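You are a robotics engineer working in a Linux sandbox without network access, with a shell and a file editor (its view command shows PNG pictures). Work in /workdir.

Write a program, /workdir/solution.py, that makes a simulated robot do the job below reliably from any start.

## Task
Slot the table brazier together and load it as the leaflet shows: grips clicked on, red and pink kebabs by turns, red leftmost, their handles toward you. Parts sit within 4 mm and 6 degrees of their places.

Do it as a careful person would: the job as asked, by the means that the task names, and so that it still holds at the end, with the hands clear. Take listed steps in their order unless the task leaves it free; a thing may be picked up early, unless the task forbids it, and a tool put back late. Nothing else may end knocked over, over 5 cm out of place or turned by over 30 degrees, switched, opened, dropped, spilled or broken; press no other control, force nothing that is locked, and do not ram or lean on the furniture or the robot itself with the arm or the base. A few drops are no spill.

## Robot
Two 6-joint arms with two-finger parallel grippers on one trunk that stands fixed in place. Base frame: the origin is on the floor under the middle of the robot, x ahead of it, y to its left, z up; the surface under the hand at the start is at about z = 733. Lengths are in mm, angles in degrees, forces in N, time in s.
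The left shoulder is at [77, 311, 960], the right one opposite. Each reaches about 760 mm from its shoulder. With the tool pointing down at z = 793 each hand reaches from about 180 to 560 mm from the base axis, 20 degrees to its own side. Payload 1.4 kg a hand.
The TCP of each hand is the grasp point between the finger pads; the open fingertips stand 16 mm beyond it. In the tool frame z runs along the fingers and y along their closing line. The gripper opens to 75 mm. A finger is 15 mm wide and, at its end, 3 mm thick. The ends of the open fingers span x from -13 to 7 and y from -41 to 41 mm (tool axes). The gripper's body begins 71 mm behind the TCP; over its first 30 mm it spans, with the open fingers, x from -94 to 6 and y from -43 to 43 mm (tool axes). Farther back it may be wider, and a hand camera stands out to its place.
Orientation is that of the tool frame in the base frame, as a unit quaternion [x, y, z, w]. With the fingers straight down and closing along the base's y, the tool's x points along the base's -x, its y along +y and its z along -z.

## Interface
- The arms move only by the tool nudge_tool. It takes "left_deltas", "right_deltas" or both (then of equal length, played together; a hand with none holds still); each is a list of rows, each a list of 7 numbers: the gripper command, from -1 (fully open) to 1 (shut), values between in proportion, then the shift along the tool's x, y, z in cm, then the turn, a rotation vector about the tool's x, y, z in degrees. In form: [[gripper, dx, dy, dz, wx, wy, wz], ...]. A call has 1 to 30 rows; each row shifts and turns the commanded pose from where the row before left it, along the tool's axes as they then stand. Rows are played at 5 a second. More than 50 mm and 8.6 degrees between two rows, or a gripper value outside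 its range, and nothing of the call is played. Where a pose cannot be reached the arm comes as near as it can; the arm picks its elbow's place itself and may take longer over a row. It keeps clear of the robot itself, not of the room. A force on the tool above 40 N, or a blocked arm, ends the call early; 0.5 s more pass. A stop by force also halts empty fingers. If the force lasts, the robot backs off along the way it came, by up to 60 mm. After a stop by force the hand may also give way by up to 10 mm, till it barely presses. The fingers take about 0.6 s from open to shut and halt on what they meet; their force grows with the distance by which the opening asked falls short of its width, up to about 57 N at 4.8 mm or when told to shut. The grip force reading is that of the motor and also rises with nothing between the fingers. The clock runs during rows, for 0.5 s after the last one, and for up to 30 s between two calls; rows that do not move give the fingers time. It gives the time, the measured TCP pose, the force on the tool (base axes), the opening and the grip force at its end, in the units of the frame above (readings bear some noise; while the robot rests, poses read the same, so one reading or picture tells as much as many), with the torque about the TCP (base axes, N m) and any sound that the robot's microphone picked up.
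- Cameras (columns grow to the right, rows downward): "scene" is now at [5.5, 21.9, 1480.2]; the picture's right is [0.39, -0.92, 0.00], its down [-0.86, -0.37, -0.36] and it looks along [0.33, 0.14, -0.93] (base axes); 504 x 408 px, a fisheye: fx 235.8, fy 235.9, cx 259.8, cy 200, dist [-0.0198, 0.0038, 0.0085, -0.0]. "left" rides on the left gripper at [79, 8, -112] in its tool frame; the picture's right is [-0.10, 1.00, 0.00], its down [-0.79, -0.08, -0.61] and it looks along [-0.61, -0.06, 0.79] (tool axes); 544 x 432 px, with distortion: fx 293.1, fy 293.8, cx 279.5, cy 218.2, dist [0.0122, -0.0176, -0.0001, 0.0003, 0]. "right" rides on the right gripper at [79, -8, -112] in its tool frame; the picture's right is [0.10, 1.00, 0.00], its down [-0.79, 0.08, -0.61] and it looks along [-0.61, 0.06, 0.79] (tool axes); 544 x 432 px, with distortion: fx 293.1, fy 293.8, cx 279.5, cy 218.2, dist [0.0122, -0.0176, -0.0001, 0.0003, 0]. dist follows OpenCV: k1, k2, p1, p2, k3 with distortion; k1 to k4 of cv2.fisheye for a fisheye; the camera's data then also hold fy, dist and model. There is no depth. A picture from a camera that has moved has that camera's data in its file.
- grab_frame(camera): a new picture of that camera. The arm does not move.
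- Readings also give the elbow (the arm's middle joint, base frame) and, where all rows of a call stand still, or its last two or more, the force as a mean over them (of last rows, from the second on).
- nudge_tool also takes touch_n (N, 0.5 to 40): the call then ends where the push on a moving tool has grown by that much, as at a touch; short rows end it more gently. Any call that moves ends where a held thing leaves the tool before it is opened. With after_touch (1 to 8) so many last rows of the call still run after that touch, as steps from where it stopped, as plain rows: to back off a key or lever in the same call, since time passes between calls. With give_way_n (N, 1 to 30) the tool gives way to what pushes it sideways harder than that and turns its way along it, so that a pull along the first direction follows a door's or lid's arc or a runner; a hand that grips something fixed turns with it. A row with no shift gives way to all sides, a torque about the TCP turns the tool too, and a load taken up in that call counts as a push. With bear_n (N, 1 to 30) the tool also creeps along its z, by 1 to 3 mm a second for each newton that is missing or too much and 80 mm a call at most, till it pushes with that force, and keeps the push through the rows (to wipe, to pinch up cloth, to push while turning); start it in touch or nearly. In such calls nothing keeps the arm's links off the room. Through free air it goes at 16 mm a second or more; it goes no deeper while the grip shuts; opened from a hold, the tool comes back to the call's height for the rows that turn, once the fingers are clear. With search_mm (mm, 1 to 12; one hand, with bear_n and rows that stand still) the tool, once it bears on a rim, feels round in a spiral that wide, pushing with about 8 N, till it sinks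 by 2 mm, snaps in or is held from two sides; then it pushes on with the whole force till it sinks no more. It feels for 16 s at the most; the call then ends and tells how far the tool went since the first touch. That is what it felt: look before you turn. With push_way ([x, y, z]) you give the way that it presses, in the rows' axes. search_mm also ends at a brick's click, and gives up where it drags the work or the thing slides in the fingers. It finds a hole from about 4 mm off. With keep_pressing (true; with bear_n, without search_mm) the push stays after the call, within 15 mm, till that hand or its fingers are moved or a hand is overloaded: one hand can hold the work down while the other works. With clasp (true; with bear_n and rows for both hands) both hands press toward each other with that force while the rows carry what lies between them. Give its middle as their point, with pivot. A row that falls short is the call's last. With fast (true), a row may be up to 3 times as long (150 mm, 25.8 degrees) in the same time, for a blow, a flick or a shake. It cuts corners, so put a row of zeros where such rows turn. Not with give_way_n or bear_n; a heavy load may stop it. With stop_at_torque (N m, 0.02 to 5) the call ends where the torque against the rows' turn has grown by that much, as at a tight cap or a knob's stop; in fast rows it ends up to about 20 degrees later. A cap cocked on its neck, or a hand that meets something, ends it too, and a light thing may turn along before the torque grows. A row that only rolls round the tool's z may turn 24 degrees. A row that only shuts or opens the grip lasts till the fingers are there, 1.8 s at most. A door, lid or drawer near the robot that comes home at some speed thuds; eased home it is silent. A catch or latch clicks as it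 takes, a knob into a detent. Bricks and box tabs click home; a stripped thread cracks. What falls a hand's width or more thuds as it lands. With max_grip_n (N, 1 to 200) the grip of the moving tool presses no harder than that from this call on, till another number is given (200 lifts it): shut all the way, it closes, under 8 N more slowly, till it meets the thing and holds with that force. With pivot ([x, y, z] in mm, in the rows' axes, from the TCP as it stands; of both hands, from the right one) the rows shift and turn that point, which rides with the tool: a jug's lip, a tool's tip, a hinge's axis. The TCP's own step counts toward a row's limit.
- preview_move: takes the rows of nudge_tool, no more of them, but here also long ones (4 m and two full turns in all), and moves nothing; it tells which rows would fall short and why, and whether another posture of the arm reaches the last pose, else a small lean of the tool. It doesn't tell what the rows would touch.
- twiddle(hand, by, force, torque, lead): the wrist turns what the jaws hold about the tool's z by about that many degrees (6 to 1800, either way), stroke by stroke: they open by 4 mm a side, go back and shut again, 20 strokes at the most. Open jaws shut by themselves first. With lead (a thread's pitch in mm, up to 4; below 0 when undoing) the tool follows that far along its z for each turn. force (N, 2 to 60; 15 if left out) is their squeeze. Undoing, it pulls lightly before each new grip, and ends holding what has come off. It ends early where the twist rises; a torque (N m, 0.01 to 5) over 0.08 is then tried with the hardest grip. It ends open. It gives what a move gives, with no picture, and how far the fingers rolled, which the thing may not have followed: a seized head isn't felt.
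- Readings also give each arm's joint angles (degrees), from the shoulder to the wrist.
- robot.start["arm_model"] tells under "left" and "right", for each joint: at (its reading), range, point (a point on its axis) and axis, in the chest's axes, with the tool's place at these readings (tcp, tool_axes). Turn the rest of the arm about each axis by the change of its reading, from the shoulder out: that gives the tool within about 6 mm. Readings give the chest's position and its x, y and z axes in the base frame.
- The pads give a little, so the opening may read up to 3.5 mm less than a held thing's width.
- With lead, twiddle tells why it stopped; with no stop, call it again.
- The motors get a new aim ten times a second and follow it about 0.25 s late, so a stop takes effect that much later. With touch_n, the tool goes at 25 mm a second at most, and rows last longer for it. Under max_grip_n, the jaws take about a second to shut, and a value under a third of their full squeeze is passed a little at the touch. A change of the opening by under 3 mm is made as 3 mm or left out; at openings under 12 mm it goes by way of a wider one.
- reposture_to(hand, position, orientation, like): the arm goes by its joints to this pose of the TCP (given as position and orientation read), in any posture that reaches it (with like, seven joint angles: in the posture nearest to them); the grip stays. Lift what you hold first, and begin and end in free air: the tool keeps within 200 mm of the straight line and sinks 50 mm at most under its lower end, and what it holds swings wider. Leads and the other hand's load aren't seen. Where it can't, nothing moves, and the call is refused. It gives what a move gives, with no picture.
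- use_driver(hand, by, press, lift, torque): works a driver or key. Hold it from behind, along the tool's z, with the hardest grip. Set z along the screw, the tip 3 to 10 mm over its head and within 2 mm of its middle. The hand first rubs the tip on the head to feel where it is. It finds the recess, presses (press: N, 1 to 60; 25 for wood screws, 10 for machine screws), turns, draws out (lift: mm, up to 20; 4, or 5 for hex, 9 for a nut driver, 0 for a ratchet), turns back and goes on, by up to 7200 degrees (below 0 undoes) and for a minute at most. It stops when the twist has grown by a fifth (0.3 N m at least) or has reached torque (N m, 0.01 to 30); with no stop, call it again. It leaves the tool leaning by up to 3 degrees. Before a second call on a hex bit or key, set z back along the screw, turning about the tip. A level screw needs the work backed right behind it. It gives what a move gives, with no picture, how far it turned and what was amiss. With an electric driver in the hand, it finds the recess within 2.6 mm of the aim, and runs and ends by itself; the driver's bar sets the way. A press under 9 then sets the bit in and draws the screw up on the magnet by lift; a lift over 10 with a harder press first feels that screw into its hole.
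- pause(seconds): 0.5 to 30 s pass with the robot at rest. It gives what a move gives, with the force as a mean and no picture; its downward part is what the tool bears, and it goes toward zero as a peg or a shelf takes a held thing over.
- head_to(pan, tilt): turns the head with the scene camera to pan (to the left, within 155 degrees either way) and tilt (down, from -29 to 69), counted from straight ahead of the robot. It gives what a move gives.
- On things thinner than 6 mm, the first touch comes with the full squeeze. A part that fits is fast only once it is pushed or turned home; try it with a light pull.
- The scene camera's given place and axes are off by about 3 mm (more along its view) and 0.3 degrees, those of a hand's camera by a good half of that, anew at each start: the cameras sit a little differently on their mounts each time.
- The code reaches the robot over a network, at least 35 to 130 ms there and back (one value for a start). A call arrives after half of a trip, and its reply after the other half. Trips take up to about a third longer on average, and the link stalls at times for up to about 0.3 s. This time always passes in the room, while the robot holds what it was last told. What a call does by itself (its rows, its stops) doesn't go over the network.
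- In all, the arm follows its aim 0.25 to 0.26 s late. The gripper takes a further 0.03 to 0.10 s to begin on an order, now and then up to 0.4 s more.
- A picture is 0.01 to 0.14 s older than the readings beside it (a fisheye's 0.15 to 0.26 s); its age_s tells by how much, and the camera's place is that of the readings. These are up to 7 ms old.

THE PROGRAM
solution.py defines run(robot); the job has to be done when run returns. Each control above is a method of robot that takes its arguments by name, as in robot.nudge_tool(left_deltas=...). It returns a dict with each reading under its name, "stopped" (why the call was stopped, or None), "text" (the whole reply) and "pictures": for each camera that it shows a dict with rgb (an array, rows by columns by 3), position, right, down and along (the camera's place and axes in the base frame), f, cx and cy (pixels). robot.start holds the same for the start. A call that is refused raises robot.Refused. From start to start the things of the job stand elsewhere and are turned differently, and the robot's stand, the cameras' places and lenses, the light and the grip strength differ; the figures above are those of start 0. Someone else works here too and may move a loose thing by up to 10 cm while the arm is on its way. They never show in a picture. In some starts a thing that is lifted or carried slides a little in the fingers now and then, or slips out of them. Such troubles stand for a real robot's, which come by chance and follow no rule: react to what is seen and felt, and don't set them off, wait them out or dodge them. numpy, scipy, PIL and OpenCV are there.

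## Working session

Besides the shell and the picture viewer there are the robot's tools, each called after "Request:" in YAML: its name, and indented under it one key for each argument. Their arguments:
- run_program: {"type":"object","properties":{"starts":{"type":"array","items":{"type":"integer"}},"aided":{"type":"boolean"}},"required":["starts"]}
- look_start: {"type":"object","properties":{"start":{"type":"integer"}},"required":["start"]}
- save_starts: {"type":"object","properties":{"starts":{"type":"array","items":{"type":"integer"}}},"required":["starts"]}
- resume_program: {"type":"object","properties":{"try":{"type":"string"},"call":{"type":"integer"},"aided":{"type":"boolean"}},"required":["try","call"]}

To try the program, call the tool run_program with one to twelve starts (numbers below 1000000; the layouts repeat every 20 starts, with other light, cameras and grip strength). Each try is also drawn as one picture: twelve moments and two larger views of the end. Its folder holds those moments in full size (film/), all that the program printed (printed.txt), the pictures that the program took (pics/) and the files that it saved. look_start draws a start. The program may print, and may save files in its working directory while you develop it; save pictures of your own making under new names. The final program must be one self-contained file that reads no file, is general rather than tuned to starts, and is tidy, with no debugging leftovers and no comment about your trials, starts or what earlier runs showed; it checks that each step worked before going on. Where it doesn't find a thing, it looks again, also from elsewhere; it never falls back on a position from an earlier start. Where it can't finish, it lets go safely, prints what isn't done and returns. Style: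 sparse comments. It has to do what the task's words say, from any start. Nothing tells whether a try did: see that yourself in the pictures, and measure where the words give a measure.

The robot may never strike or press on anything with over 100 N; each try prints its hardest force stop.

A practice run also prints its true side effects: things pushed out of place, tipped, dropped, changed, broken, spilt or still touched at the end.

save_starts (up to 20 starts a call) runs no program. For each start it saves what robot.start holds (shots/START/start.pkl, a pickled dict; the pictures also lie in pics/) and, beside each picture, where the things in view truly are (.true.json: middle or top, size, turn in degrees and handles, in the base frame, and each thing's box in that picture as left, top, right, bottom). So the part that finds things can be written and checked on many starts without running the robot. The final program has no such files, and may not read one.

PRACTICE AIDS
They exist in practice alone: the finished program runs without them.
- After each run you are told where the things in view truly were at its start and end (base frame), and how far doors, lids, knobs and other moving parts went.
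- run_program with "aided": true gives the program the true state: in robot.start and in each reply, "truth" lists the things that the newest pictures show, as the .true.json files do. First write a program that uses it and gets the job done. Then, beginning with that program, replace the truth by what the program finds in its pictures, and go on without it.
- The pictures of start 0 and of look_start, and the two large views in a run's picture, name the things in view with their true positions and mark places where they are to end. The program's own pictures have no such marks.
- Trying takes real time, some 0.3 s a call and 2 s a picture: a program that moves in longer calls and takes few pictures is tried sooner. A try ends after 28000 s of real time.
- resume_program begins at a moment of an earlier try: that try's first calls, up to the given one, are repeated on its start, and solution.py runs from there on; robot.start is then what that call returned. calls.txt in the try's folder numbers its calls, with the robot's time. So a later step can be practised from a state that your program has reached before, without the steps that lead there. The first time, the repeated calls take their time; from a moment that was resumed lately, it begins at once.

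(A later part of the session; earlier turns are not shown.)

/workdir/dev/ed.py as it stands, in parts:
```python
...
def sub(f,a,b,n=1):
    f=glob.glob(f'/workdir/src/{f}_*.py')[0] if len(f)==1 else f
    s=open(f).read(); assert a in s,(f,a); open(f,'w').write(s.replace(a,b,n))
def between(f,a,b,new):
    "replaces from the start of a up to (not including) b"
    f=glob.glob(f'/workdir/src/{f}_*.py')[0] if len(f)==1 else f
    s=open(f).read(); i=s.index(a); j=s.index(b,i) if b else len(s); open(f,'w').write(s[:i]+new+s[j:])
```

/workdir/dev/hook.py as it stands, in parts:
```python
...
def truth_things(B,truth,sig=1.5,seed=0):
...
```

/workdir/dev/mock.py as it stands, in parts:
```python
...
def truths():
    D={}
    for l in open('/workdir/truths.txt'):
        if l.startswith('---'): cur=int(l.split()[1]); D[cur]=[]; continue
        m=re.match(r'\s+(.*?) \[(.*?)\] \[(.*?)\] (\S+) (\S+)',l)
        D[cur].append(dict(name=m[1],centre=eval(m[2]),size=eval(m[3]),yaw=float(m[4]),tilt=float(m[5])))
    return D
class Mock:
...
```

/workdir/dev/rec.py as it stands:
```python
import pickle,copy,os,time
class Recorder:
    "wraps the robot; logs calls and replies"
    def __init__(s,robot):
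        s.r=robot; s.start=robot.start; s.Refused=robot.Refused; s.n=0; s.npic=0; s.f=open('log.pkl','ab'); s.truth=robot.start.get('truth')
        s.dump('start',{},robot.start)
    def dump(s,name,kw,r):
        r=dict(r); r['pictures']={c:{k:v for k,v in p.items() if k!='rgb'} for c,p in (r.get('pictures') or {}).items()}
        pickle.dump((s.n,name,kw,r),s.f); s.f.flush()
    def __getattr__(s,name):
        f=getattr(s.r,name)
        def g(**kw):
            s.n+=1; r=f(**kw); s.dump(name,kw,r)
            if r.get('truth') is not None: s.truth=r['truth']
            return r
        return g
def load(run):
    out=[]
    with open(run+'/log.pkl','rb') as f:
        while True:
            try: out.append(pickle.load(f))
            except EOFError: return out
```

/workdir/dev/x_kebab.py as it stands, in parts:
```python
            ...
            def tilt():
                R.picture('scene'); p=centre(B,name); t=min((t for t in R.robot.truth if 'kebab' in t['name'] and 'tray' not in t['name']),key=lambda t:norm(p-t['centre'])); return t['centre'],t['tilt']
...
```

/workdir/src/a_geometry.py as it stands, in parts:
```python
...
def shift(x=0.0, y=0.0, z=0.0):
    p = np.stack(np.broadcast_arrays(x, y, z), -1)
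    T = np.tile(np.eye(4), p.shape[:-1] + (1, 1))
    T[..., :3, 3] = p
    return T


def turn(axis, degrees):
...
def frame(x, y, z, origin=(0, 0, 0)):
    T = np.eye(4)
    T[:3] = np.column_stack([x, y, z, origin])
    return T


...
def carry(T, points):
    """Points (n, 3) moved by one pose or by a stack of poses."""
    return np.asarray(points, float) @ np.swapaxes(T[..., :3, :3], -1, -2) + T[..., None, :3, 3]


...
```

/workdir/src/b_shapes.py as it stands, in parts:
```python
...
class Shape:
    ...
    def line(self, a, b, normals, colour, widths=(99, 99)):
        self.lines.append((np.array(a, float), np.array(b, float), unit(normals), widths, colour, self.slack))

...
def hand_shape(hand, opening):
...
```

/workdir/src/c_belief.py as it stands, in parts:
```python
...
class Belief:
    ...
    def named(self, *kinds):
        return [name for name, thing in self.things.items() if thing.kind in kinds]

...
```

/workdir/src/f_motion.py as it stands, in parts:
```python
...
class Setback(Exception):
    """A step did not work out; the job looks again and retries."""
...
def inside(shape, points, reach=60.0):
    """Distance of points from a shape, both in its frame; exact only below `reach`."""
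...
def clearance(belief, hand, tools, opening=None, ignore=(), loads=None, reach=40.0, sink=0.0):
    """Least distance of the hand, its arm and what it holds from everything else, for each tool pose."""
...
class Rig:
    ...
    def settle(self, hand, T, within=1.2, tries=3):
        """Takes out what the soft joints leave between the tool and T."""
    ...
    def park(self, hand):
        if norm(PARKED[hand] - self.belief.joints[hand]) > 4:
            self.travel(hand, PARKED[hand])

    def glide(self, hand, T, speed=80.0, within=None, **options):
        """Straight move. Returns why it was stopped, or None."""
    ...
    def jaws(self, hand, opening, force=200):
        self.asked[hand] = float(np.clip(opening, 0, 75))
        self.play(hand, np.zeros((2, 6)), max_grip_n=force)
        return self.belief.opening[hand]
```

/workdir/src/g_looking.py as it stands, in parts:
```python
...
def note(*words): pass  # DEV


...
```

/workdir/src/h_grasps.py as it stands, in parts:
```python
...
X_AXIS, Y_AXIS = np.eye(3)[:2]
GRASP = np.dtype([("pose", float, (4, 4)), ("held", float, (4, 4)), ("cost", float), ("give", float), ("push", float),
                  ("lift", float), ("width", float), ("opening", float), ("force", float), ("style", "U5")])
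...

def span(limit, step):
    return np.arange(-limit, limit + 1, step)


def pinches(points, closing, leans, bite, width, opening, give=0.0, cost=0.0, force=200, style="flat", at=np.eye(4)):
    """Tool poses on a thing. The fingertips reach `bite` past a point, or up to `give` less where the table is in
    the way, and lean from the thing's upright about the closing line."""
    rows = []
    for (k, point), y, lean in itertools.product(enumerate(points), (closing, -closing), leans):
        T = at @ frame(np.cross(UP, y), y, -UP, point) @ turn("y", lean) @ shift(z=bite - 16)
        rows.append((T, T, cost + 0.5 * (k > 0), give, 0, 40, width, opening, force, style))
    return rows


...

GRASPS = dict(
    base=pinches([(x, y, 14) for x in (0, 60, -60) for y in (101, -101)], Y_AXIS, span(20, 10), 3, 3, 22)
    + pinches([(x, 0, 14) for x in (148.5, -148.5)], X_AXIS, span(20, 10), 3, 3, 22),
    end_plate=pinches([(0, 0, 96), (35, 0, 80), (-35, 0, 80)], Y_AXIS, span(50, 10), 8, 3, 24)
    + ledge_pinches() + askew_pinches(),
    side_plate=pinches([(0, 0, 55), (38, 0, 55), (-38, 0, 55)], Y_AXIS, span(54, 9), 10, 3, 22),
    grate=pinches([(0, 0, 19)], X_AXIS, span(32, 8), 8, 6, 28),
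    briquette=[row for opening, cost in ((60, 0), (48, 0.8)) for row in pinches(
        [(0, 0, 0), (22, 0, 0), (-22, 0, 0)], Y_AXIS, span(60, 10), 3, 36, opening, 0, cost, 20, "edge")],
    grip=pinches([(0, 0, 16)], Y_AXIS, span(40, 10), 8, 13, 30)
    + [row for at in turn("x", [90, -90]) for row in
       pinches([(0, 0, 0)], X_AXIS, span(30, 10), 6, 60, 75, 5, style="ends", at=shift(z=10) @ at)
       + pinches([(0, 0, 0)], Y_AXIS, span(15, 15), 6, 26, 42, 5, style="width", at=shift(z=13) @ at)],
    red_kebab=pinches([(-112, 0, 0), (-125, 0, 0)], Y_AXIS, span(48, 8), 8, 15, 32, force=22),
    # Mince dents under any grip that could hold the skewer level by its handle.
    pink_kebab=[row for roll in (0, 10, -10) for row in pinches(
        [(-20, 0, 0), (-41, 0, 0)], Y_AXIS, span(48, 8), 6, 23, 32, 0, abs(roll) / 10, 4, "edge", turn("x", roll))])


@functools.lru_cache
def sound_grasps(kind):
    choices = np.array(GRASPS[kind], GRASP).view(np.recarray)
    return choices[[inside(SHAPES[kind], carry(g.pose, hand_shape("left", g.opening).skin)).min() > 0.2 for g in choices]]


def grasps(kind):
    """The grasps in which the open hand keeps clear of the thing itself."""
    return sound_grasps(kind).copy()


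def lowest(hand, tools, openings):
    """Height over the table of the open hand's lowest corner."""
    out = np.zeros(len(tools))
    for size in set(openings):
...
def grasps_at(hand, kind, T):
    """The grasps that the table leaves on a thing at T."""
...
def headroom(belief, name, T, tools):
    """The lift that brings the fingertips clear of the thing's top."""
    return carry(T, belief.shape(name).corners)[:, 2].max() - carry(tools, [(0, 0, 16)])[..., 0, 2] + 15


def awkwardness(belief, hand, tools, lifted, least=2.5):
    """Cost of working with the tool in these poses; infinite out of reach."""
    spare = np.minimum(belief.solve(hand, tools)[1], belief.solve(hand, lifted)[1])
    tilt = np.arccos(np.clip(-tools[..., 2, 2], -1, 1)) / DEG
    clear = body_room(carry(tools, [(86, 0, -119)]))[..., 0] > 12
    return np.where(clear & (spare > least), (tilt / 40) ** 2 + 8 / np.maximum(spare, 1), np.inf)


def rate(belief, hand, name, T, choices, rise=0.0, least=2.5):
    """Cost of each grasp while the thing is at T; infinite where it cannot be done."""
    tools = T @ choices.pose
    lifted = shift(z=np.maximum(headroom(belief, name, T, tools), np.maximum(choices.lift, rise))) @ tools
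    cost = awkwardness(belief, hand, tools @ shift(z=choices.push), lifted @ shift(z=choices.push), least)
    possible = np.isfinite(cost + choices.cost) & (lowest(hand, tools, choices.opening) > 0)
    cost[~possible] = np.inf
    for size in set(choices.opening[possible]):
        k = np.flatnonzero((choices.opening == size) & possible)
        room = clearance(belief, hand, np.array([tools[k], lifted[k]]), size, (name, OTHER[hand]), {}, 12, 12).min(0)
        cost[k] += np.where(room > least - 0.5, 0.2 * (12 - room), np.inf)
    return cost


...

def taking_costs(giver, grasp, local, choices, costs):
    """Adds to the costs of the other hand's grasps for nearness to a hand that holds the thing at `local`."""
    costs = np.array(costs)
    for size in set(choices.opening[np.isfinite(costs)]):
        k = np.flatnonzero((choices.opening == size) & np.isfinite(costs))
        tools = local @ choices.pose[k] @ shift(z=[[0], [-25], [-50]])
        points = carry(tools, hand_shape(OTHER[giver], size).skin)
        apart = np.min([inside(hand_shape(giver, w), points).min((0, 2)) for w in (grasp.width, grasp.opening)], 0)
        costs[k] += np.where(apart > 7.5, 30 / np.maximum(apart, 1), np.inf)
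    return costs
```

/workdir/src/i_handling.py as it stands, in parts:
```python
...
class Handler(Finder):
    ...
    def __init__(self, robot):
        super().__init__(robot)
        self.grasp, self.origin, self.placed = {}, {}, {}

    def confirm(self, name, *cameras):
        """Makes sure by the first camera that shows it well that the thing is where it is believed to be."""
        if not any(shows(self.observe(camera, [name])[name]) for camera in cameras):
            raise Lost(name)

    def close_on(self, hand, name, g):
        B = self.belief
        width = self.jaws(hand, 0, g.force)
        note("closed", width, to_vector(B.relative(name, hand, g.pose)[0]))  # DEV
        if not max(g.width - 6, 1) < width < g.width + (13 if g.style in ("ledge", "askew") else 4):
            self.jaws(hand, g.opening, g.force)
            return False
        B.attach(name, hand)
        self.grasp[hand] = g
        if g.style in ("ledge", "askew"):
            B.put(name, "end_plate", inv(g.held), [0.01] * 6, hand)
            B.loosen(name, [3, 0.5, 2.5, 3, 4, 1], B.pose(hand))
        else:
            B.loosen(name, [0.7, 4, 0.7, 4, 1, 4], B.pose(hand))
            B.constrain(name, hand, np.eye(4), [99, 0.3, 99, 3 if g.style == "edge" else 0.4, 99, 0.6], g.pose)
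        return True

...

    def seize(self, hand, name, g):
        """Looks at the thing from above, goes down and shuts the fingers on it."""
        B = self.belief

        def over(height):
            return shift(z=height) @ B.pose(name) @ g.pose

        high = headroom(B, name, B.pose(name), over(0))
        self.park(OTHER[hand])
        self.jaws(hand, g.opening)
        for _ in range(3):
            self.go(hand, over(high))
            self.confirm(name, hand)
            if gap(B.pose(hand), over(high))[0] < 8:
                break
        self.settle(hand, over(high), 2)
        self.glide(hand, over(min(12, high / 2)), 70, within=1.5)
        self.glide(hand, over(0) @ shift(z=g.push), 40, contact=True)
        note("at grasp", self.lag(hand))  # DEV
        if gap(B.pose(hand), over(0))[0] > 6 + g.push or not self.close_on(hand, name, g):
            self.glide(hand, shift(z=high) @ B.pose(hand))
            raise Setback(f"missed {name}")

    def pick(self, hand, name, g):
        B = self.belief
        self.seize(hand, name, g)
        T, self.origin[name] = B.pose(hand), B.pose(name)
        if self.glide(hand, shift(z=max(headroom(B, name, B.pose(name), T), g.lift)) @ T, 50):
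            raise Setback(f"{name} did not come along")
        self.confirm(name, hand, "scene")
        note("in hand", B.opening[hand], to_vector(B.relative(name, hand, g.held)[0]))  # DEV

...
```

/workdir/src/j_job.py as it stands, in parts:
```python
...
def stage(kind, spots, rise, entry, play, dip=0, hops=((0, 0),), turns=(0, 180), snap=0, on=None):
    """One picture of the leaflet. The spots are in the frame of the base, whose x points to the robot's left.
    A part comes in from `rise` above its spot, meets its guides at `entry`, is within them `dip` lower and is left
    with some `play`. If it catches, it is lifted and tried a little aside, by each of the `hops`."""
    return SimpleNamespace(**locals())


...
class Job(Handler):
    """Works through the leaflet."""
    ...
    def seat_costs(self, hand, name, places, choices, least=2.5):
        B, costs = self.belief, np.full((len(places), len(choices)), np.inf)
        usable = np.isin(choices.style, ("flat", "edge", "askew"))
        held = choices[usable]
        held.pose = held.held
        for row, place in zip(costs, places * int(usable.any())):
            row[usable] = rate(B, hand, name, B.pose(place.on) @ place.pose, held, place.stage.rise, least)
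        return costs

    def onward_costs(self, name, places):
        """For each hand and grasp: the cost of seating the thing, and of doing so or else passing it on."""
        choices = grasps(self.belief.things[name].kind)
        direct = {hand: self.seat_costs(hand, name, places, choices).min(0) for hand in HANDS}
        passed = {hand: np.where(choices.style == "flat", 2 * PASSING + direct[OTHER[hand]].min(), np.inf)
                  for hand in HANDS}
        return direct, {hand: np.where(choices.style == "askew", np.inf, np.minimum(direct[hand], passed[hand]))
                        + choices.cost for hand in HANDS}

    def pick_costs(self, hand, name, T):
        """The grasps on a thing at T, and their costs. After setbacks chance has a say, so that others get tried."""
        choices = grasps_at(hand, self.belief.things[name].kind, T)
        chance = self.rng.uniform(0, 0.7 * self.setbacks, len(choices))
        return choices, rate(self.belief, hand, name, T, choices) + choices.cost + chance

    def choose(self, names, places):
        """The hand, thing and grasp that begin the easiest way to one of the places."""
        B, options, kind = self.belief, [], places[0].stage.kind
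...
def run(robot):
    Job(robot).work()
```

```bash
cd /workdir/dev; cat t32.py; cat t33.py; cat t9.py; cat ed.py
```

```text
# feasibility of end-plate grasps
from mock import *
from j_job import *
D=truths()
tab=np.array([r for z in (104,) for at in turn("x",[0,90,-90]) for r in pinches([(0,0,0)],X_AXIS,span(60,5),4,30,46,3,style="edge",at=shift(z=z)@at)],GRASP).view(np.recarray)
import h_grasps
old=list(GRASPS['end_plate'])
for s in range(20):
    R=Job(Mock(s)); B=R.belief; truth_things(B,D[s])
    for h in HANDS: B.joints[h]=PARKED[h]
    out=[]
    for n in B.named('end_plate'):
        T=B.pose(n); txt=f"tab{carry(T,[(0,0,104)])[0].round()} ledge{carry(T,[(0,0,33)])[0,:2].round()}"
        other=[m for m in B.named('end_plate') if m!=n][0]; keep=None
        if T[2,2]<.9 and B.pose(other)[2,2]>.9: keep=B.things.pop(other)
        GRASPS['end_plate']=old; sound_grasps.cache_clear()
        ch=grasps_at('left','end_plate',T); c=rate(B,'left',n,T,ch)+ch.cost; k=c.argmin()
        txt+=f" old {ch.style[k]} {c[k]:.1f} skew{np.arccos(min(1,abs((ch.pose[k][:3,1]@ch.held[k][:3,1]))))/DEG:.0f}"
        GRASPS['end_plate']=[tuple(r) for r in tab]; sound_grasps.cache_clear()
        ch=grasps_at('left','end_plate',T); c=rate(B,'left',n,T,ch)+ch.cost; k=c.argmin()
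        txt+=f" tab {c[k]:.1f} tilt{np.arccos(-(T@ch.pose[k])[2,2])/DEG:.0f}"
        if keep: B.things[other]=keep
        out.append(txt)
    print(s,' | '.join(out).replace('. ',' ').replace('.]',']'))
from hook import *
from j_job import *
import pickle
ims=[]
for run,n in (('040_start37',278),('040_start29',372),('040_start29',41),('040_start29',354)):
    c,p,b0,B,txt=pickle.load(open(f'/workdir/runs/{run}/obs/{n}.pk','rb')); v=View(c,p)
    x,y=np.meshgrid(np.arange(-125,125,.2),np.arange(-70,70,.2))
    X=np.stack([x,y,x*0+4],-1)
    uv=v.project(carry(inv(B.pose(v.key))@B.pose('grate'),X.reshape(-1,3))).reshape(*x.shape,2)
    im=np.clip(sample(v.rgb,uv)*1.3,0,255).astype('u1')[...,::-1].copy()
    for t in range(-120,121,10): cv2.line(im,(int((t+125)*5),0),(int((t+125)*5),15+10*(t%50==0)),(0,0,255),1)
    for t in range(-60,61,10): cv2.line(im,(0,int((t+70)*5)),(15+10*(t==0),int((t+70)*5)),(0,0,255),1)
    ims.append(im)
    g=np.log(sample(v.rgb,uv)+8)@TO_FEATURE
    for name,prof,axis in (('y',g[:,(np.abs(x[0])>12)&(np.abs(x[0])<32)].mean(1),y[:,0]),('x',g[(np.abs(np.abs(y[:,0])-47)<2)|(np.abs(np.abs(y[:,0])-7)<2)].mean(0),x[0])):
        d=np.gradient(prof[:,0]+prof[:,2]); a=np.abs(d); k=[i for i in range(6,len(a)-6) if a[i]==a[i-6:i+7].max() and a[i]>.35*a.max()]
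        print(run,n,name,carry(inv(B.pose('grate')),[B.pose(v.key)[:3,3]])[0].round(),' '.join(f"{axis[i]:.1f}{'+' if d[i]>0 else '-'}" for i in k))
cv2.imwrite('/workdir/v/o.png',np.vstack(ims[:2]))
# whole job on the kinematic mock
from mock import *
import i_handling,j_job
from j_job import *
D=truths(); V='-v' in sys.argv
class Fake(Job):
    def observe(s,c,focus=(),extra=3): s.pics+=1; return {n:SimpleNamespace(ok=True,moved=False,seen=99,quality=1,step=0) for n in focus}
    def close_on(s,hand,name,g):
        s.robot.w[hand]=g.width; s.asked[hand]=g.width; s.grasp[hand]=g; s.belief.put(name,s.belief.things[name].kind,inv(g.held),[.1]*6,hand); s.story+=hand[0].upper(); return True
    def lead(s,hand,j): return j*0
    def aim_camera(s,*a,**k): return False
    view=None
    def check(s): pass
    def press(s,h): return True
    def let_go(s,hand,name,parent=None):
        Job.let_go(s,hand,name,parent)
        if parent: s.belief.things[name].local=s.belief.relative(s._place.on,'base')[0]@s._place.pose; s.story+=f'{s._place.spot[1]} '
        else: s.story+='_'
    def put(s,hand,name,place): s._place=place; Job.put(s,hand,name,place)
if V: i_handling.note=j_job.note=lambda *a:print('>>',*a) if a[0] in('choose','put','relay','slide') else None
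for s in [int(a) for a in sys.argv[1:] if a[0]!='-']:
    R=Fake(Mock(s)); B=R.belief; truth_things(B,D[s]); R.pics=0; R.story=''; t=time.time(); R.calibrated=set(HANDS); R.inspected=set(B.things)
    try:
        for k in HANDS: R.park(k)
        for k in range(70):
            if R.step(): break
        else: R.story+='LOOP'
    except Exception as e:
        R.story+=f' !!{e!r}'
        if V:
            from t12 import why
            P=next(filter(None,map(R.places,STAGES))); k=P[0].stage.kind
            for h in HANDS:
                for n in R.at_hand(k):
                    if not B.things[n].parent: print('pick',n); why(B,h,n,B.pose(n),grasps_at(h,k,B.pose(n)),top=3)
                for p in P: print('seat'); why(B,h,n,B.pose('base')@p.pose,grasps(k),p.stage.rise,4)
    print(s,B.pose('base')[:2,3],round(wrap(heading(B.pose('base'))-90,180)),R.story,f'calls {R.robot.n} pics {R.pics} {time.time()-t:.0f}s',flush=True)
import glob
def sub(f,a,b,n=1):
    f=glob.glob(f'/workdir/src/{f}_*.py')[0] if len(f)==1 else f
    s=open(f).read(); assert a in s,(f,a); open(f,'w').write(s.replace(a,b,n))
def between(f,a,b,new):
    "replaces from the start of a up to (not including) b"
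    f=glob.glob(f'/workdir/src/{f}_*.py')[0] if len(f)==1 else f
    s=open(f).read(); i=s.index(a); j=s.index(b,i) if b else len(s); open(f,'w').write(s[:i]+new+s[j:])
```

```bash
cd /workdir/dev; cat mock.py; cat hook.py
```

```text
# kinematic stand-in for the robot: rows are played exactly, pictures are not looked at
from hook import *
import hook,re
def truths():
    D={}
    for l in open('/workdir/truths.txt'):
        if l.startswith('---'): cur=int(l.split()[1]); D[cur]=[]; continue
        m=re.match(r'\s+(.*?) \[(.*?)\] \[(.*?)\] (\S+) (\S+)',l)
        D[cur].append(dict(name=m[1],centre=eval(m[2]),size=eval(m[3]),yaw=float(m[4]),tilt=float(m[5])))
    return D
class Mock:
    Refused=RuntimeError
    def __init__(s,start):
        s.start=pickle.load(open(f'/workdir/shots/{start}/start.pkl','rb')); s.n=0; s.rows=0
        s.T={h:tool_of(s.start,h) for h in HANDS}; s.w={h:75. for h in HANDS}; s.width=lambda h:0
    def reply(s):
        r=dict(stopped=None,text='',clock=s.rows/5)
        for h in HANDS:
            r.update({h+'_position':s.T[h][:3,3].copy(),h+'_orientation':Rotation.from_matrix(s.T[h][:3,:3]).as_quat(),h+'_grip_width':s.w[h],h+'_wrist_force':[0,0,0],h+'_gripper_force':0})
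        return r
    def nudge_tool(s,**kw):
        s.n+=1
        for h in HANDS:
            for r in kw.get(h+'_deltas',[]):
                v=np.array(r[1:])*(10,10,10,1,1,1); assert norm(v[:3])<=50 and norm(v[3:])<=8.6,v
                s.T[h]=s.T[h]@from_vector(v); s.w[h]=max((1-r[0])*37.5,s.width(h)); s.rows+=1
        return s.reply()
    def head_to(s,**kw): s.n+=1; return s.reply()
    def pause(s,**kw): s.n+=1; return s.reply()
import sys,os,time,pickle; sys.path[:0]=['/workdir/src','/workdir/dev']
import d_vision, g_looking
from draw import *
from rec import Recorder
np.set_printoptions(precision=1,suppress=True,linewidth=170)
LOG=None; T0=time.time()
def log(*a):
    global LOG
    if LOG is None: LOG=open('dev.log','a')
    print(*a,file=LOG,flush=True)
def truth_things(B,truth,sig=1.5,seed=0):
    cnt={}; rng=np.random.default_rng(seed)
    for t in truth:
        k,T=true_pose(t); sg=[sig,sig,.3,.1,.1,1]
        if 'plate' in k: sg=[sig,sig,.5,1,.3,1]
        if k in('grate','briquette','grip'): T[2,3]+=TABLE-carry(T,SHAPES[k].corners)[:,2].min()
        if t['tilt']>45: sg=[sig,.5,sig,.5,1,.5] if k=='grip' else [2,2,2,2,2,2]
        if 'kebab' in k:
            sg=[2,sig,.5,3,1,1]; T[2,3]=751.7
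        cnt[k]=cnt.get(k,0)+1; n=k if k in('base','grate') else f'{k}{cnt[k]}'; B.put(n,k,T,sg)
        if k=='end_plate' and t['tilt'] in(98,99) and t['centre'][2]<=745: snap(B,n)
    sp=min(B.named('side_plate'),key=lambda n:B.pose(n)[0,3])
    B.put('rack','rack',shift(*B.pose(sp)[:2,3],TABLE)@turn('z',-90),[1]*6)
    kb=B.named('red_kebab','pink_kebab')
    B.put('tray','tray',shift(*np.mean([carry(B.pose(n),[[-35,0,0]])[0] for n in kb],0)[:2],TABLE)@turn('z',heading(B.pose(kb[0]))),[2,2,.3,.1,.1,1])
    B.fence=np.array([B.pose('tray')[1,3]-380,B.pose('rack')[1,3]+450])
def watch(cls):
    "logs each observation and keeps picture + belief"
    pic,obs=cls.picture,cls.observe
    def picture(s,c):
        s._view=pic(s,c); s._before=pickle.dumps(slim(s.belief)); return s._view
    def observe(s,c,focus=(),*a,**k):
        r=obs(s,c,focus,*a,**k); n=s.robot.n
        txt=' '.join(f"{short(n_)}{'*' if n_ in focus else ''}:{f.seen:.0f}/{f.quality*100:.0f}/{f.step:.1f}" for n_,f in r.items())
        log(f'  [{n}] {c[0].upper()} {txt}')
        v=s._view; os.makedirs('obs',exist_ok=True)
        pickle.dump((c,dict(rgb=v.rgb.astype('u1'),f=v.focal[0],fy=v.focal[1],cx=v.centre[0],cy=v.centre[1],dist=v.dist,model='fish' if v.fisheye else ''),s._before,slim(s.belief),txt),open(f'obs/{n}.pk','wb'))
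        return r
    cls.picture,cls.observe=picture,observe
def slim(B):
    import copy; B=copy.copy(B); return B
def short(n): return {'end_':'E','side':'S','grat':'G','briq':'Q','grip':'g','red_':'r','pink':'p','base':'B','tray':'T'}.get(n[:4],n)+(n[-1] if n[-1].isdigit() else '')
def checkpoint(R,tag=''):
    d={k:v for k,v in R.__dict__.items() if k not in('robot','_view','_before','reply','view','shots')}
    pickle.dump(d,open(f'ck{R.robot.n}.pk','wb')); log(f'CHECKPOINT {R.robot.n} {tag} t={time.time()-T0:.0f}')
def restore(R,run,n):
    R.__dict__.update(pickle.load(open(f'/workdir/runs/{run}/ck{n}.pk','rb'))); R.robot.n=n; R.take(R.robot.start)
    for p in R.placed.values(): p.__dict__.setdefault('on','base')
def state(R,h):
    r=R.reply; return f"lag{R.lag(h)} F{np.array(r[h+'_wrist_force'])} w{r[h+'_grip_width']} gf{r[h+'_gripper_force']} {r['stopped'] or ''}"
def snap(B,name):
    T=B.pose(name); p=T[:3,3]
    W=shift(p[0],p[1],0)@turn('z',heading(T))@turn('x',99.0); W[2,3]+=TABLE-carry(W,B.shape(name).corners)[:,2].min()
    B.put(name,'end_plate',W,[.2]*6); B.loosen(name,[1.5,1.5,0,0,0,1],shift(*carry(W,[(0,0,62)])[0]))
def upgrade(R):
    B=R.belief
    if not hasattr(B,'pressing'): B.pressing=dict.fromkeys(HANDS,0.0)
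def tr(R,key):
    return [(t['centre'],t['yaw'],t['tilt']) for t in R.robot.truth if key in t['name']]

def err(B,n,tr):
    k=B.things[n].kind; T=B.pose(n); c=carry(T,[SHAPES[k].middle])[0]
    ts=[true_pose(t)[1] for t in tr if KIND.get(t['name'])==k]
    if not ts: return ''
    W=min(ts,key=lambda W:norm(carry(W,[SHAPES[k].middle])[0]-c))
    return f"{norm(carry(W,[SHAPES[k].middle])[0]-c):.0f}/{abs(wrap(heading(T)-heading(W),180)):.0f}"+(f"/{np.arccos(np.clip(T[:3,2]@W[:3,2],-1,1))/DEG:.0f}" if k in('grip','end_plate') else '')
def errs(B,tr): return ' '.join(f'{short(n)}:{err(B,n,tr)}' for n in B.things if err(B,n,tr))
def notes():
    for m in ('g_looking','i_handling','j_job'): __import__(m).note=lambda *a:log('   ',*a)
```

```bash
cd /workdir; cp -r src /tmp/src_ctx10; mkdir -p bak; cp -r src bak/src_ctx10; cd dev; cat > /tmp/e1.py <<'EOF'
import sys; sys.path.insert(0,'/workdir/dev')
from ed import *
between('h','GRASP = np.dtype','def span(','''GRASP = np.dtype([("pose", float, (4, 4)), ("held", float, (4, 4)), ("style", "U5")] + [
    (field, float) for field in ("cost", "give", "run", "push", "lift", "width", "opening", "force")])
TIP_GAP = 1.5


''')
between('h','def pinches(','GRASPS = dict(','''def grasp(pose, held, style, cost, width, opening, give=0.0, run=12.0, push=0.0, lift=40.0, force=200):
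    """The tool comes along its z for `run`, to `pose` on the thing and `push` beyond; once lifted, it is at `held`."""
    return tuple(map(locals().get, GRASP.names))


def pinches(points, closing, leans, bite, width, opening, cost=0.0, style="flat", at=np.eye(4), **more):
    """Tool poses on a thing. The fingertips reach `bite` past a point, or up to `give` less where the table is in
    the way, and lean from the thing's upright about the closing line."""
    rows = []
    for (k, point), y, lean in itertools.product(enumerate(points), (closing, -closing), leans):
        T = at @ frame(np.cross(UP, y), y, -UP, point) @ turn("y", lean) @ shift(z=bite - 16)
        rows.append(grasp(T, T, style, cost + 0.5 * (k > 0), width, opening, **more))
    return rows


def ledge_pinches():
    """Pinches on the ledge of a fallen end plate. Taken askew, the plate turns square to the pads as it lifts."""
    rows = []
    for face, sign, skew, lean in itertools.product((1, -1), (1, -1), span(35, 5), span(45, 15)):
        y, z = sign * UP, -face * Y_AXIS
        square = frame(np.cross(y, z), y, z, (0, face * 9.5, LEDGE - 2))
        T = square @ turn("x", skew) @ turn("y", lean)
        width = 4 * np.cos(skew * DEG) + 12.5 * abs(np.sin(skew * DEG))
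        opening = 2 * round(max(width + 9, 19) / 2)
        tips = np.array(list(itertools.product((-5.5, 6.5), (-opening / 2 - 3, opening / 2 + 3), (16,))))
        depth = ((face * carry(T, tips)[:, 1]).min() - 2) / -(face * T[1, 2])
        push = (opening - width) / 2 * abs(np.tan(skew * DEG)) + 2
        held = square @ turn("y", lean) @ shift(z=-10 - abs(skew) / 10)
        cost = 2 + (skew / 18) ** 2 + (lean / 40) ** 2
        rows.append(grasp(T @ shift(z=depth), held, "skew", cost, 4, opening, push=push, lift=75))
    return rows


RIMS = [turn("y", 180) @ shift(x) for x in (0, 60, -60)] + [shift(90 * a, 0, 15) @ turn("y", 90 * a) for a in (1, -1)]


def rim_pinches():
    """Pinches on the raised rims of a fallen end plate, askew like those on its ledge."""
    rows = []
    for rim, skew in itertools.product(RIMS, (22, 29, 36, -22, -29, -36)):
        for square, *_ in pinches([(0, 0, 0)], Y_AXIS, span(40, 20), 14, 3, 20, at=rim):
            T = square @ shift(z=9) @ turn("x", skew) @ shift(z=-9)
            rows.append(grasp(T, square, "skew", 3 + (skew / 20) ** 2, 3, 20, run=28, lift=110))
    return rows


''')
between('h','GRASPS = dict(','def grasps(kind)','''GRASPS = dict(
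    base=pinches([(x, y, 14) for x in (0, 60, -60) for y in (101, -101)], Y_AXIS, span(20, 10), 3, 3, 22)
    + pinches([(x, 0, 14) for x in (148.5, -148.5)], X_AXIS, span(20, 10), 3, 3, 22),
    end_plate=pinches([(0, 0, 96), (35, 0, 80), (-35, 0, 80)], Y_AXIS, span(50, 10), 8, 3, 24)
    + pinches([(0, 0, 110)], X_AXIS, span(40, 10), 8, 30, 46, 1.5, "edge")
    + [row for rim in RIMS[:3] for row in pinches([(0, 0, 0)], Y_AXIS, span(40, 20), 24, 3, 24, 1, at=rim)]
    + ledge_pinches() + rim_pinches(),
    side_plate=pinches([(0, 0, 55), (38, 0, 55), (-38, 0, 55)], Y_AXIS, span(54, 9), 10, 3, 22),
    grate=pinches([(0, 0, 19)], X_AXIS, span(32, 8), 8, 5.5, 28),
    briquette=[row for opening, cost in ((60, 0), (48, 0.8)) for row in pinches(
        [(0, 0, 0), (22, 0, 0), (-22, 0, 0)], Y_AXIS, span(60, 10), 3, 36, opening, cost, "edge", force=20)],
    grip=pinches([(0, 0, 16)], Y_AXIS, span(40, 10), 8, 13, 30)
    + [row for at in turn("x", [90, -90]) for row in
       pinches([(0, 0, 0)], X_AXIS, span(30, 10), 6, 60, 75, 0, "ends", shift(z=10) @ at, give=5)
       + pinches([(0, 0, 0)], Y_AXIS, span(15, 15), 6, 26, 42, 0, "width", shift(z=13) @ at, give=5)],
    red_kebab=pinches([(-112, 0, 0), (-125, 0, 0)], Y_AXIS, span(48, 8), 8, 15, 32, force=22),
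    # Mince dents under any grip that could hold the skewer level by its handle.
    pink_kebab=[row for roll in (0, 10, -10) for row in pinches(
        [(-20, 0, 0), (-41, 0, 0)], Y_AXIS, span(48, 8), 6, 23, 32, abs(roll) / 10, "edge", turn("x", roll), force=4)])


@functools.lru_cache
def sound_grasps(kind):
    def sound(g):
        hand, own = hand_shape("left", g.opening), carry(inv(g.pose @ shift(z=g.push)), SHAPES[kind].skin)
        body = inside(hand, own[own[:, 2] < -45]).min(initial=9)
        return body > 5 and inside(SHAPES[kind], carry(g.pose, hand.skin)).min() > 0.2

    choices = np.array(GRASPS[kind], GRASP).view(np.recarray)
    return choices[list(map(sound, choices))]


''')
sub('h','''def taking_costs(giver, grasp, local, choices, costs):''','''def taking_costs(giver, hold, local, choices, costs):''')
sub('h','(grasp.width, grasp.opening)','(hold.width, hold.opening)')
sub('h','''        room = clearance(belief, hand, np.array([tools[k], lifted[k]]), size, (name, OTHER[hand]), {}, 12, 12).min(0)
''','''        poses = np.array([tools[k], lifted[k], tools[k] @ shift(z=-choices.run[k])][:2 + (choices.run[k].max() > 12)])
        room = clearance(belief, hand, poses, size, (name, OTHER[hand]), {}, 12, 12).min(0)
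''')
sub('i','(13 if g.style in ("ledge", "askew") else 4)','(13 if g.style == "skew" else 4)')
sub('i','if g.style in ("ledge", "askew"):','if g.style == "skew":')
between('i','    def seize(','    def pick(','''    def seize(self, hand, name, g):
        """Looks at the thing from above, goes down and shuts the fingers on it."""
        B = self.belief

        def over(height, depth=-g.run):
            return shift(z=height) @ B.pose(name) @ g.pose @ shift(z=depth)

        high = max(headroom(B, name, B.pose(name), over(0)), 20)
        self.park(OTHER[hand])
        self.jaws(hand, g.opening)
        for _ in range(3):
            self.go(hand, over(high))
            self.confirm(name, hand)
            if gap(B.pose(hand), over(high))[0] < 8:
                break
        self.settle(hand, over(high), 2)
        self.glide(hand, over(0), 70)
        if gap(B.pose(hand), over(0))[0] < 7:
            self.settle(hand, over(0), 1.5)
            self.glide(hand, over(0, g.push), 40, contact=True)
        note("at grasp", self.lag(hand))  # DEV
        if gap(B.pose(hand), over(0, 0))[0] > 6 + g.push or not self.close_on(hand, name, g):
            self.missed.append((name, g.pose))
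            self.glide(hand, over(max((B.pose(hand) - over(0))[2, 3], 0)))
            self.glide(hand, over(high))
            raise Setback(f"missed {name}")

''')
sub('i','self.grasp, self.origin, self.placed = {}, {}, {}','self.grasp, self.origin, self.placed, self.missed = {}, {}, {}, []')
sub('j','''        chance = self.rng.uniform(0, 0.7 * self.setbacks, len(choices))
        return''','''        chance = self.rng.uniform(0, 0.7 * self.setbacks, len(choices))
        for pose in [pose for thing, pose in self.missed if thing == name]:
            far, angle = gap(pose, choices.pose)
            chance += 2 * ((far < 10) & (angle < 12))
        return''')
sub('j','''        usable = np.isin(choices.style, ("flat", "edge", "askew"))
        held = choices[usable]
        held.pose = held.held
        for row, place in zip(costs, places * int(usable.any())):
            row[usable] = rate(B, hand, name, B.pose(place.on) @ place.pose, held, place.stage.rise, least)
        return costs''','''        usable = np.isin(choices.style, ("flat", "edge"))
        held = choices[usable]
        held.pose = held.held
        for row, place in zip(costs, places * int(usable.any())):
            T = B.pose(place.on) @ place.pose
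            row[usable] = rate(B, hand, name, T, held, place.stage.rise, least)
            if len(place.stage.hops) > 1:
                # Pushed by a hand that leans much, a part locks in its guides.
                row[usable] += (tilt(T @ held.pose) / 39) ** 10
        return costs''')
sub('j','''        return direct, {hand: np.where(choices.style == "askew", np.inf, np.minimum(direct[hand], passed[hand]))
                        + choices.cost for hand in HANDS}''','''        return direct, {hand: np.minimum(direct[hand], passed[hand]) + choices.cost for hand in HANDS}''')
sub('h','''def awkwardness(''','''def tilt(tools):
    return np.arccos(np.clip(-tools[..., 2, 2], -1, 1)) / DEG


def awkwardness(''')
sub('h','''    tilt = np.arccos(np.clip(-tools[..., 2, 2], -1, 1)) / DEG
    clear =''','''    clear =''')
sub('h','(tilt / 40) ** 2','(tilt(tools) / 40) ** 2')
EOF
python3 /tmp/e1.py; cat > t34.py <<'EOF'
from mock import *
from j_job import *
import collections
for k in GRASPS:
    a=np.array(GRASPS[k],GRASP); b=grasps(k); print(k,dict(collections.Counter(a['style'].tolist())),dict(collections.Counter(b.style.tolist())))
b=grasps('side_plate'); print(sorted({(int(round(np.arctan2(g.pose[:3,0][2],np.hypot(*g.pose[:2,0]))/DEG))) for g in b}))
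b=grasps('end_plate'); b=b[b.style=='flat']; print(sorted({(tuple(carry(g.pose,[(0,0,8)])[0].round().astype(int).tolist()),int(round(np.arctan2(g.pose[:3,0][2],np.hypot(*g.pose[:2,0]))/DEG))) for g in b if g.pose[2,3]>60}))
D=truths()
for s in range(20):
    R=Job(Mock(s)); B=R.belief; truth_things(B,D[s])
    for h in HANDS: B.joints[h]=PARKED[h]
    out=[]
    for n in B.named('end_plate'):
        T=B.pose(n); txt=f"{'stand' if T[2,2]>.9 else 'lie'} "
        other=[m for m in B.named('end_plate') if m!=n][0]; keep=None
        if T[2,2]<.9 and B.pose(other)[2,2]>.9: keep=B.things.pop(other)
        ch=grasps_at('left','end_plate',T); c=rate(B,'left',n,T,ch)+ch.cost
        for nm,m in (('flat',ch.style=='flat'),('edge',ch.style=='edge'),('ledge',(ch.style=='skew')&(ch.run<20)),('rim',ch.run>20)):
            k=np.where(m,c,np.inf).argmin()
            if m[k] and np.isfinite(c[k]): txt+=f"{nm} {c[k]:.1f}/t{tilt(T@ch.pose[k]):.0f}"+(f"/s{np.arccos(min(1,abs((ch.pose[k][:3,1]@ch.held[k][:3,1]))))/DEG:.0f} " if nm in('ledge','rim') else ' ')
        if keep: B.things[other]=keep
        out.append(txt)
    print(s,' | '.join(out))
EOF
python3 t34.py
```

```text
base {'flat': 80} {'flat': 64}
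end_plate {'flat': 96, 'edge': 18, 'skew': 720} {'flat': 74, 'edge': 18, 'skew': 600}
side_plate {'flat': 78} {'flat': 46}
grate {'flat': 18} {'flat': 18}
briquette {'edge': 156} {'edge': 152}
grip {'flat': 18, 'ends': 28, 'width': 12} {'flat': 18, 'ends': 28, 'width': 12}
red_kebab {'flat': 52} {'flat': 43}
pink_kebab {'edge': 156} {'edge': 120}
[-54, -45, -36, -27, -18, -9, 0, 9, 18]
[((-35, 0, 80), -50), ((-35, 0, 80), -40), ((-35, 0, 80), -30), ((-35, 0, 80), -20), ((-35, 0, 80), -10), ((-35, 0, 80), 0), ((-35, 0, 80), 10), ((-35, 0, 80), 20), ((-35, 0, 80), 30), ((-35, 0, 80), 40), ((-35, 0, 80), 50), ((0, 0, 96), -50), ((0, 0, 96), -40), ((0, 0, 96), -30), ((0, 0, 96), -20), ((0, 0, 96), -10), ((0, 0, 96), 0), ((0, 0, 96), 10), ((0, 0, 96), 20), ((0, 0, 96), 30), ((35, 0, 80), -50), ((35, 0, 80), -40), ((35, 0, 80), -30), ((35, 0, 80), -20), ((35, 0, 80), -10), ((35, 0, 80), 0), ((35, 0, 80), 10), ((35, 0, 80), 20), ((35, 0, 80), 30), ((35, 0, 80), 40), ((35, 0, 80), 50)]
0 stand edge 2.6/t30  | lie ledge 3.4/t31/s5 
1 stand flat 1.4/t0 edge 2.0/t20  | lie ledge 3.7/t24/s10 rim 12.1/t71/s22 
2 stand flat 0.4/t0 edge 1.9/t10  | lie ledge 3.6/t30/s5 rim 6.9/t61/s22 
3 stand flat 0.9/t20 edge 2.2/t20  | lie rim 6.8/t60/s22 
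4 stand flat 0.5/t10 edge 1.9/t10  | lie ledge 4.4/t29/s20 rim 8.1/t64/s29 
5 stand flat 1.2/t10 edge 2.0/t20  | lie ledge 4.3/t28/s15 rim 9.5/t60/s36 
6 stand flat 0.5/t10 edge 1.9/t10  | lie ledge 4.5/t16/s10 rim 7.9/t46/s36 
7 stand flat 0.6/t20 edge 2.0/t20  | stand flat 1.2/t20 edge 2.3/t30 
8 stand flat 1.2/t10 edge 2.0/t20  | lie ledge 4.2/t28/s15 
9 stand flat 1.0/t10 edge 2.1/t20  | lie ledge 5.2/t47/s5 
10 stand flat 0.5/t10 edge 1.9/t10  | stand flat 1.5/t40 
11 stand flat 0.9/t20 edge 2.2/t20  | lie ledge 8.0/t46/s35 
12 stand flat 0.4/t0 edge 1.9/t10  | lie ledge 5.4/t16/s25 rim 7.5/t52/s29 
13 stand flat 0.4/t10 edge 1.9/t10  | lie ledge 5.7/t48/s10 rim 7.9/t64/s29 
14 stand flat 0.9/t20 edge 2.2/t20  | stand edge 2.6/t30 
15 stand flat 1.0/t10 edge 2.1/t20  | lie ledge 5.4/t34/s25 rim 12.5/t60/s36 
16 lie ledge 4.8/t27/s20  | lie ledge 6.1/t18/s30 rim 9.1/t42/s36 
17 lie ledge 2.5/t6/s5 rim 8.3/t55/s36  | lie ledge 6.1/t32/s20 rim 11.2/t67/s29 
18 stand edge 2.4/t30  | lie 
19 stand flat 1.0/t10 edge 2.1/t20  | lie ledge 6.3/t39/s30 
```

```bash
cd /workdir; grep -h "choose.*side_plate" runs/0[23]*/dev.log runs/04*/dev.log | awk '{$1=$1};1' | sort | uniq -c | sort -k1,1nr | head -40; grep -A22 -- "--- 18" truths.txt | grep -i plate; cat dev/t12.py | head -30
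```

```text
      2 choose ('left', 'side_plate1') flat [ 0.9 0. 60.9 179.4 0. -14.1] 0.8
      2 choose ('left', 'side_plate2') flat [ -34.5 0. 59.9 -0. -144. -0. ] 4.5
      2 choose ('left', 'side_plate2') flat [ -34.5 0. 59.9 -0. -144. -0. ] 5.2
      1 choose ('left', 'side_plate1') flat [ 0.9 0. 60.9 179.4 0. -14.1] 0.6
      1 choose ('left', 'side_plate1') flat [ 0.9 0. 60.9 179.4 0. -14.1] 0.7
      1 choose ('left', 'side_plate1') flat [ 0.9 0. 60.9 179.4 0. -14.1] 0.9
      1 choose ('left', 'side_plate1') flat [ 0.9 0. 60.9 179.4 0. -14.1] 1.0
      1 choose ('left', 'side_plate2') flat [ -2.7 0. 60.3 175. 0. 42. ] 4.5
      1 choose ('left', 'side_plate2') flat [ -34.5 0. 59.9 -0. -144. -0. ] 3.4
      1 choose ('left', 'side_plate2') flat [ -34.5 0. 59.9 -0. -144. -0. ] 3.8
      1 choose ('left', 'side_plate2') flat [ -34.5 0. 59.9 -0. -144. -0. ] 4.3
      1 choose ('left', 'side_plate2') flat [ -34.5 0. 59.9 -0. -144. -0. ] 5.0
      1 choose ('left', 'side_plate2') flat [ -34.5 0. 59.9 -0. -144. -0. ] 6.5
      1 choose ('left', 'side_plate2') flat [ -34.5 0. 59.9 -0. -144. -0. ] 6.7
      1 choose ('left', 'side_plate2') flat [ 0.9 0. 60.9 179.4 0. -14.1] 0.8
      1 choose ('left', 'side_plate2') flat [ 2.7 0. 60.3 -0. -153. -0. ] 4.1
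      1 choose ('left', 'side_plate2') flat [ 34.5 0. 59.9 171.2 0. 55.6] 3.7
      1 choose ('left', 'side_plate2') flat [ 34.5 0. 59.9 171.2 0. 55.6] 3.8
      1 choose ('left', 'side_plate2') flat [ 34.5 0. 59.9 171.2 0. 55.6] 3.9
      1 choose ('left', 'side_plate2') flat [ 34.5 0. 59.9 171.2 0. 55.6] 4.4
      1 choose ('left', 'side_plate2') flat [ 38.9 0. 60.9 -0. -171. -0. ] 2.3
      1 choose ('left', 'side_plate2') flat [ 4.2 0. 59.2 166.3 0. -68.9] 3.4
   brazier end plate [600.0, 330.0, 801.0] [180.0, 32.0, 125.0] -90.0 0 [739.0, 864.0] 
   brazier end plate [717.0, 358.0, 753.0] [180.0, 32.0, 125.0] -88.0 83 [730.0, 776.0] 
   notched side plate [490.0, 330.0, 776.0] [280.0, 3.0, 75.0] -90.0 0 [739.0, 814.0] 
   notched side plate [545.0, 330.0, 776.0] [280.0, 3.0, 75.0] -90.0 0 [739.0, 814.0] 
   brazier end plate [550.0, 380.0, 801.0] [180.0, 32.0, 125.0] -90.0 0 [739.0, 864.0] 
   brazier end plate [688.0, 409.0, 744.0] [180.0, 32.0, 125.0] -76.0 99 [719.0, 770.0] 
from mock import *
from j_job import *
def load(run,n):
    R=Job(Mock(19)); R.__dict__.update(pickle.load(open(glob.glob(f'/workdir/runs/{run}*/ck{n}.pk')[0],'rb'))); return R
import glob
def why(B,h,name,T,G,rise=0,top=8):
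    tools=T@G.pose; lifted=shift(z=np.maximum(headroom(B,name,T,tools),np.maximum(G.lift,rise)))@tools
    c=awkwardness(B,h,tools,lifted)+G.cost
    for k in np.argsort(c)[:top]:
        if np.isfinite(c[k]):
            pts=carry(np.array([tools[k],lifted[k]]),hand_shape(h,G.opening[k]).skin)
            d={n:distance_to(B,[n],pts).min().round(1) for n in B.things if n!=name}
            print(h,k,c[k].round(1),G.pose[k][:3,3],G.pose[k][:3,2],'low',lowest(h,tools[k:k+1],G.opening[k:k+1]),{n:float(v) for n,v in d.items() if v<9},clearance(B,h,np.array([tools[k],lifted[k]]),G.opening[k],(name,OTHER[h]),{},12,12))
if __name__=='__main__':
    R=load('021',205); B=R.belief; name='briquette1'
    for h in HANDS:
        why(B,h,name,B.pose(name),grasps_at(h,'briquette',B.pose(name)),top=3)
        for p in R.places(STAGES[3]): why(B,h,name,B.pose('base')@p.pose,grasps('briquette'),90,4)
```

```bash
cd /workdir; ls shots/18/pics; python3 -c "
import cv2
a=cv2.imread('shots/18/pics/000_scene.png'); b=cv2.imread('shots/18/pics/000_left.png')
import numpy as np
a=cv2.resize(a[0:260,0:330],None,fx=2.5,fy=2.5,interpolation=cv2.INTER_CUBIC); b=cv2.resize(b,(int(544*650/432),650))
cv2.imwrite('v/o.png',np.hstack([a,b]))"
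```

```text
000_left.json
000_left.png
000_left.true.json
000_right.json
000_right.png
000_right.true.json
000_scene.json
000_scene.png
000_scene.true.json
```

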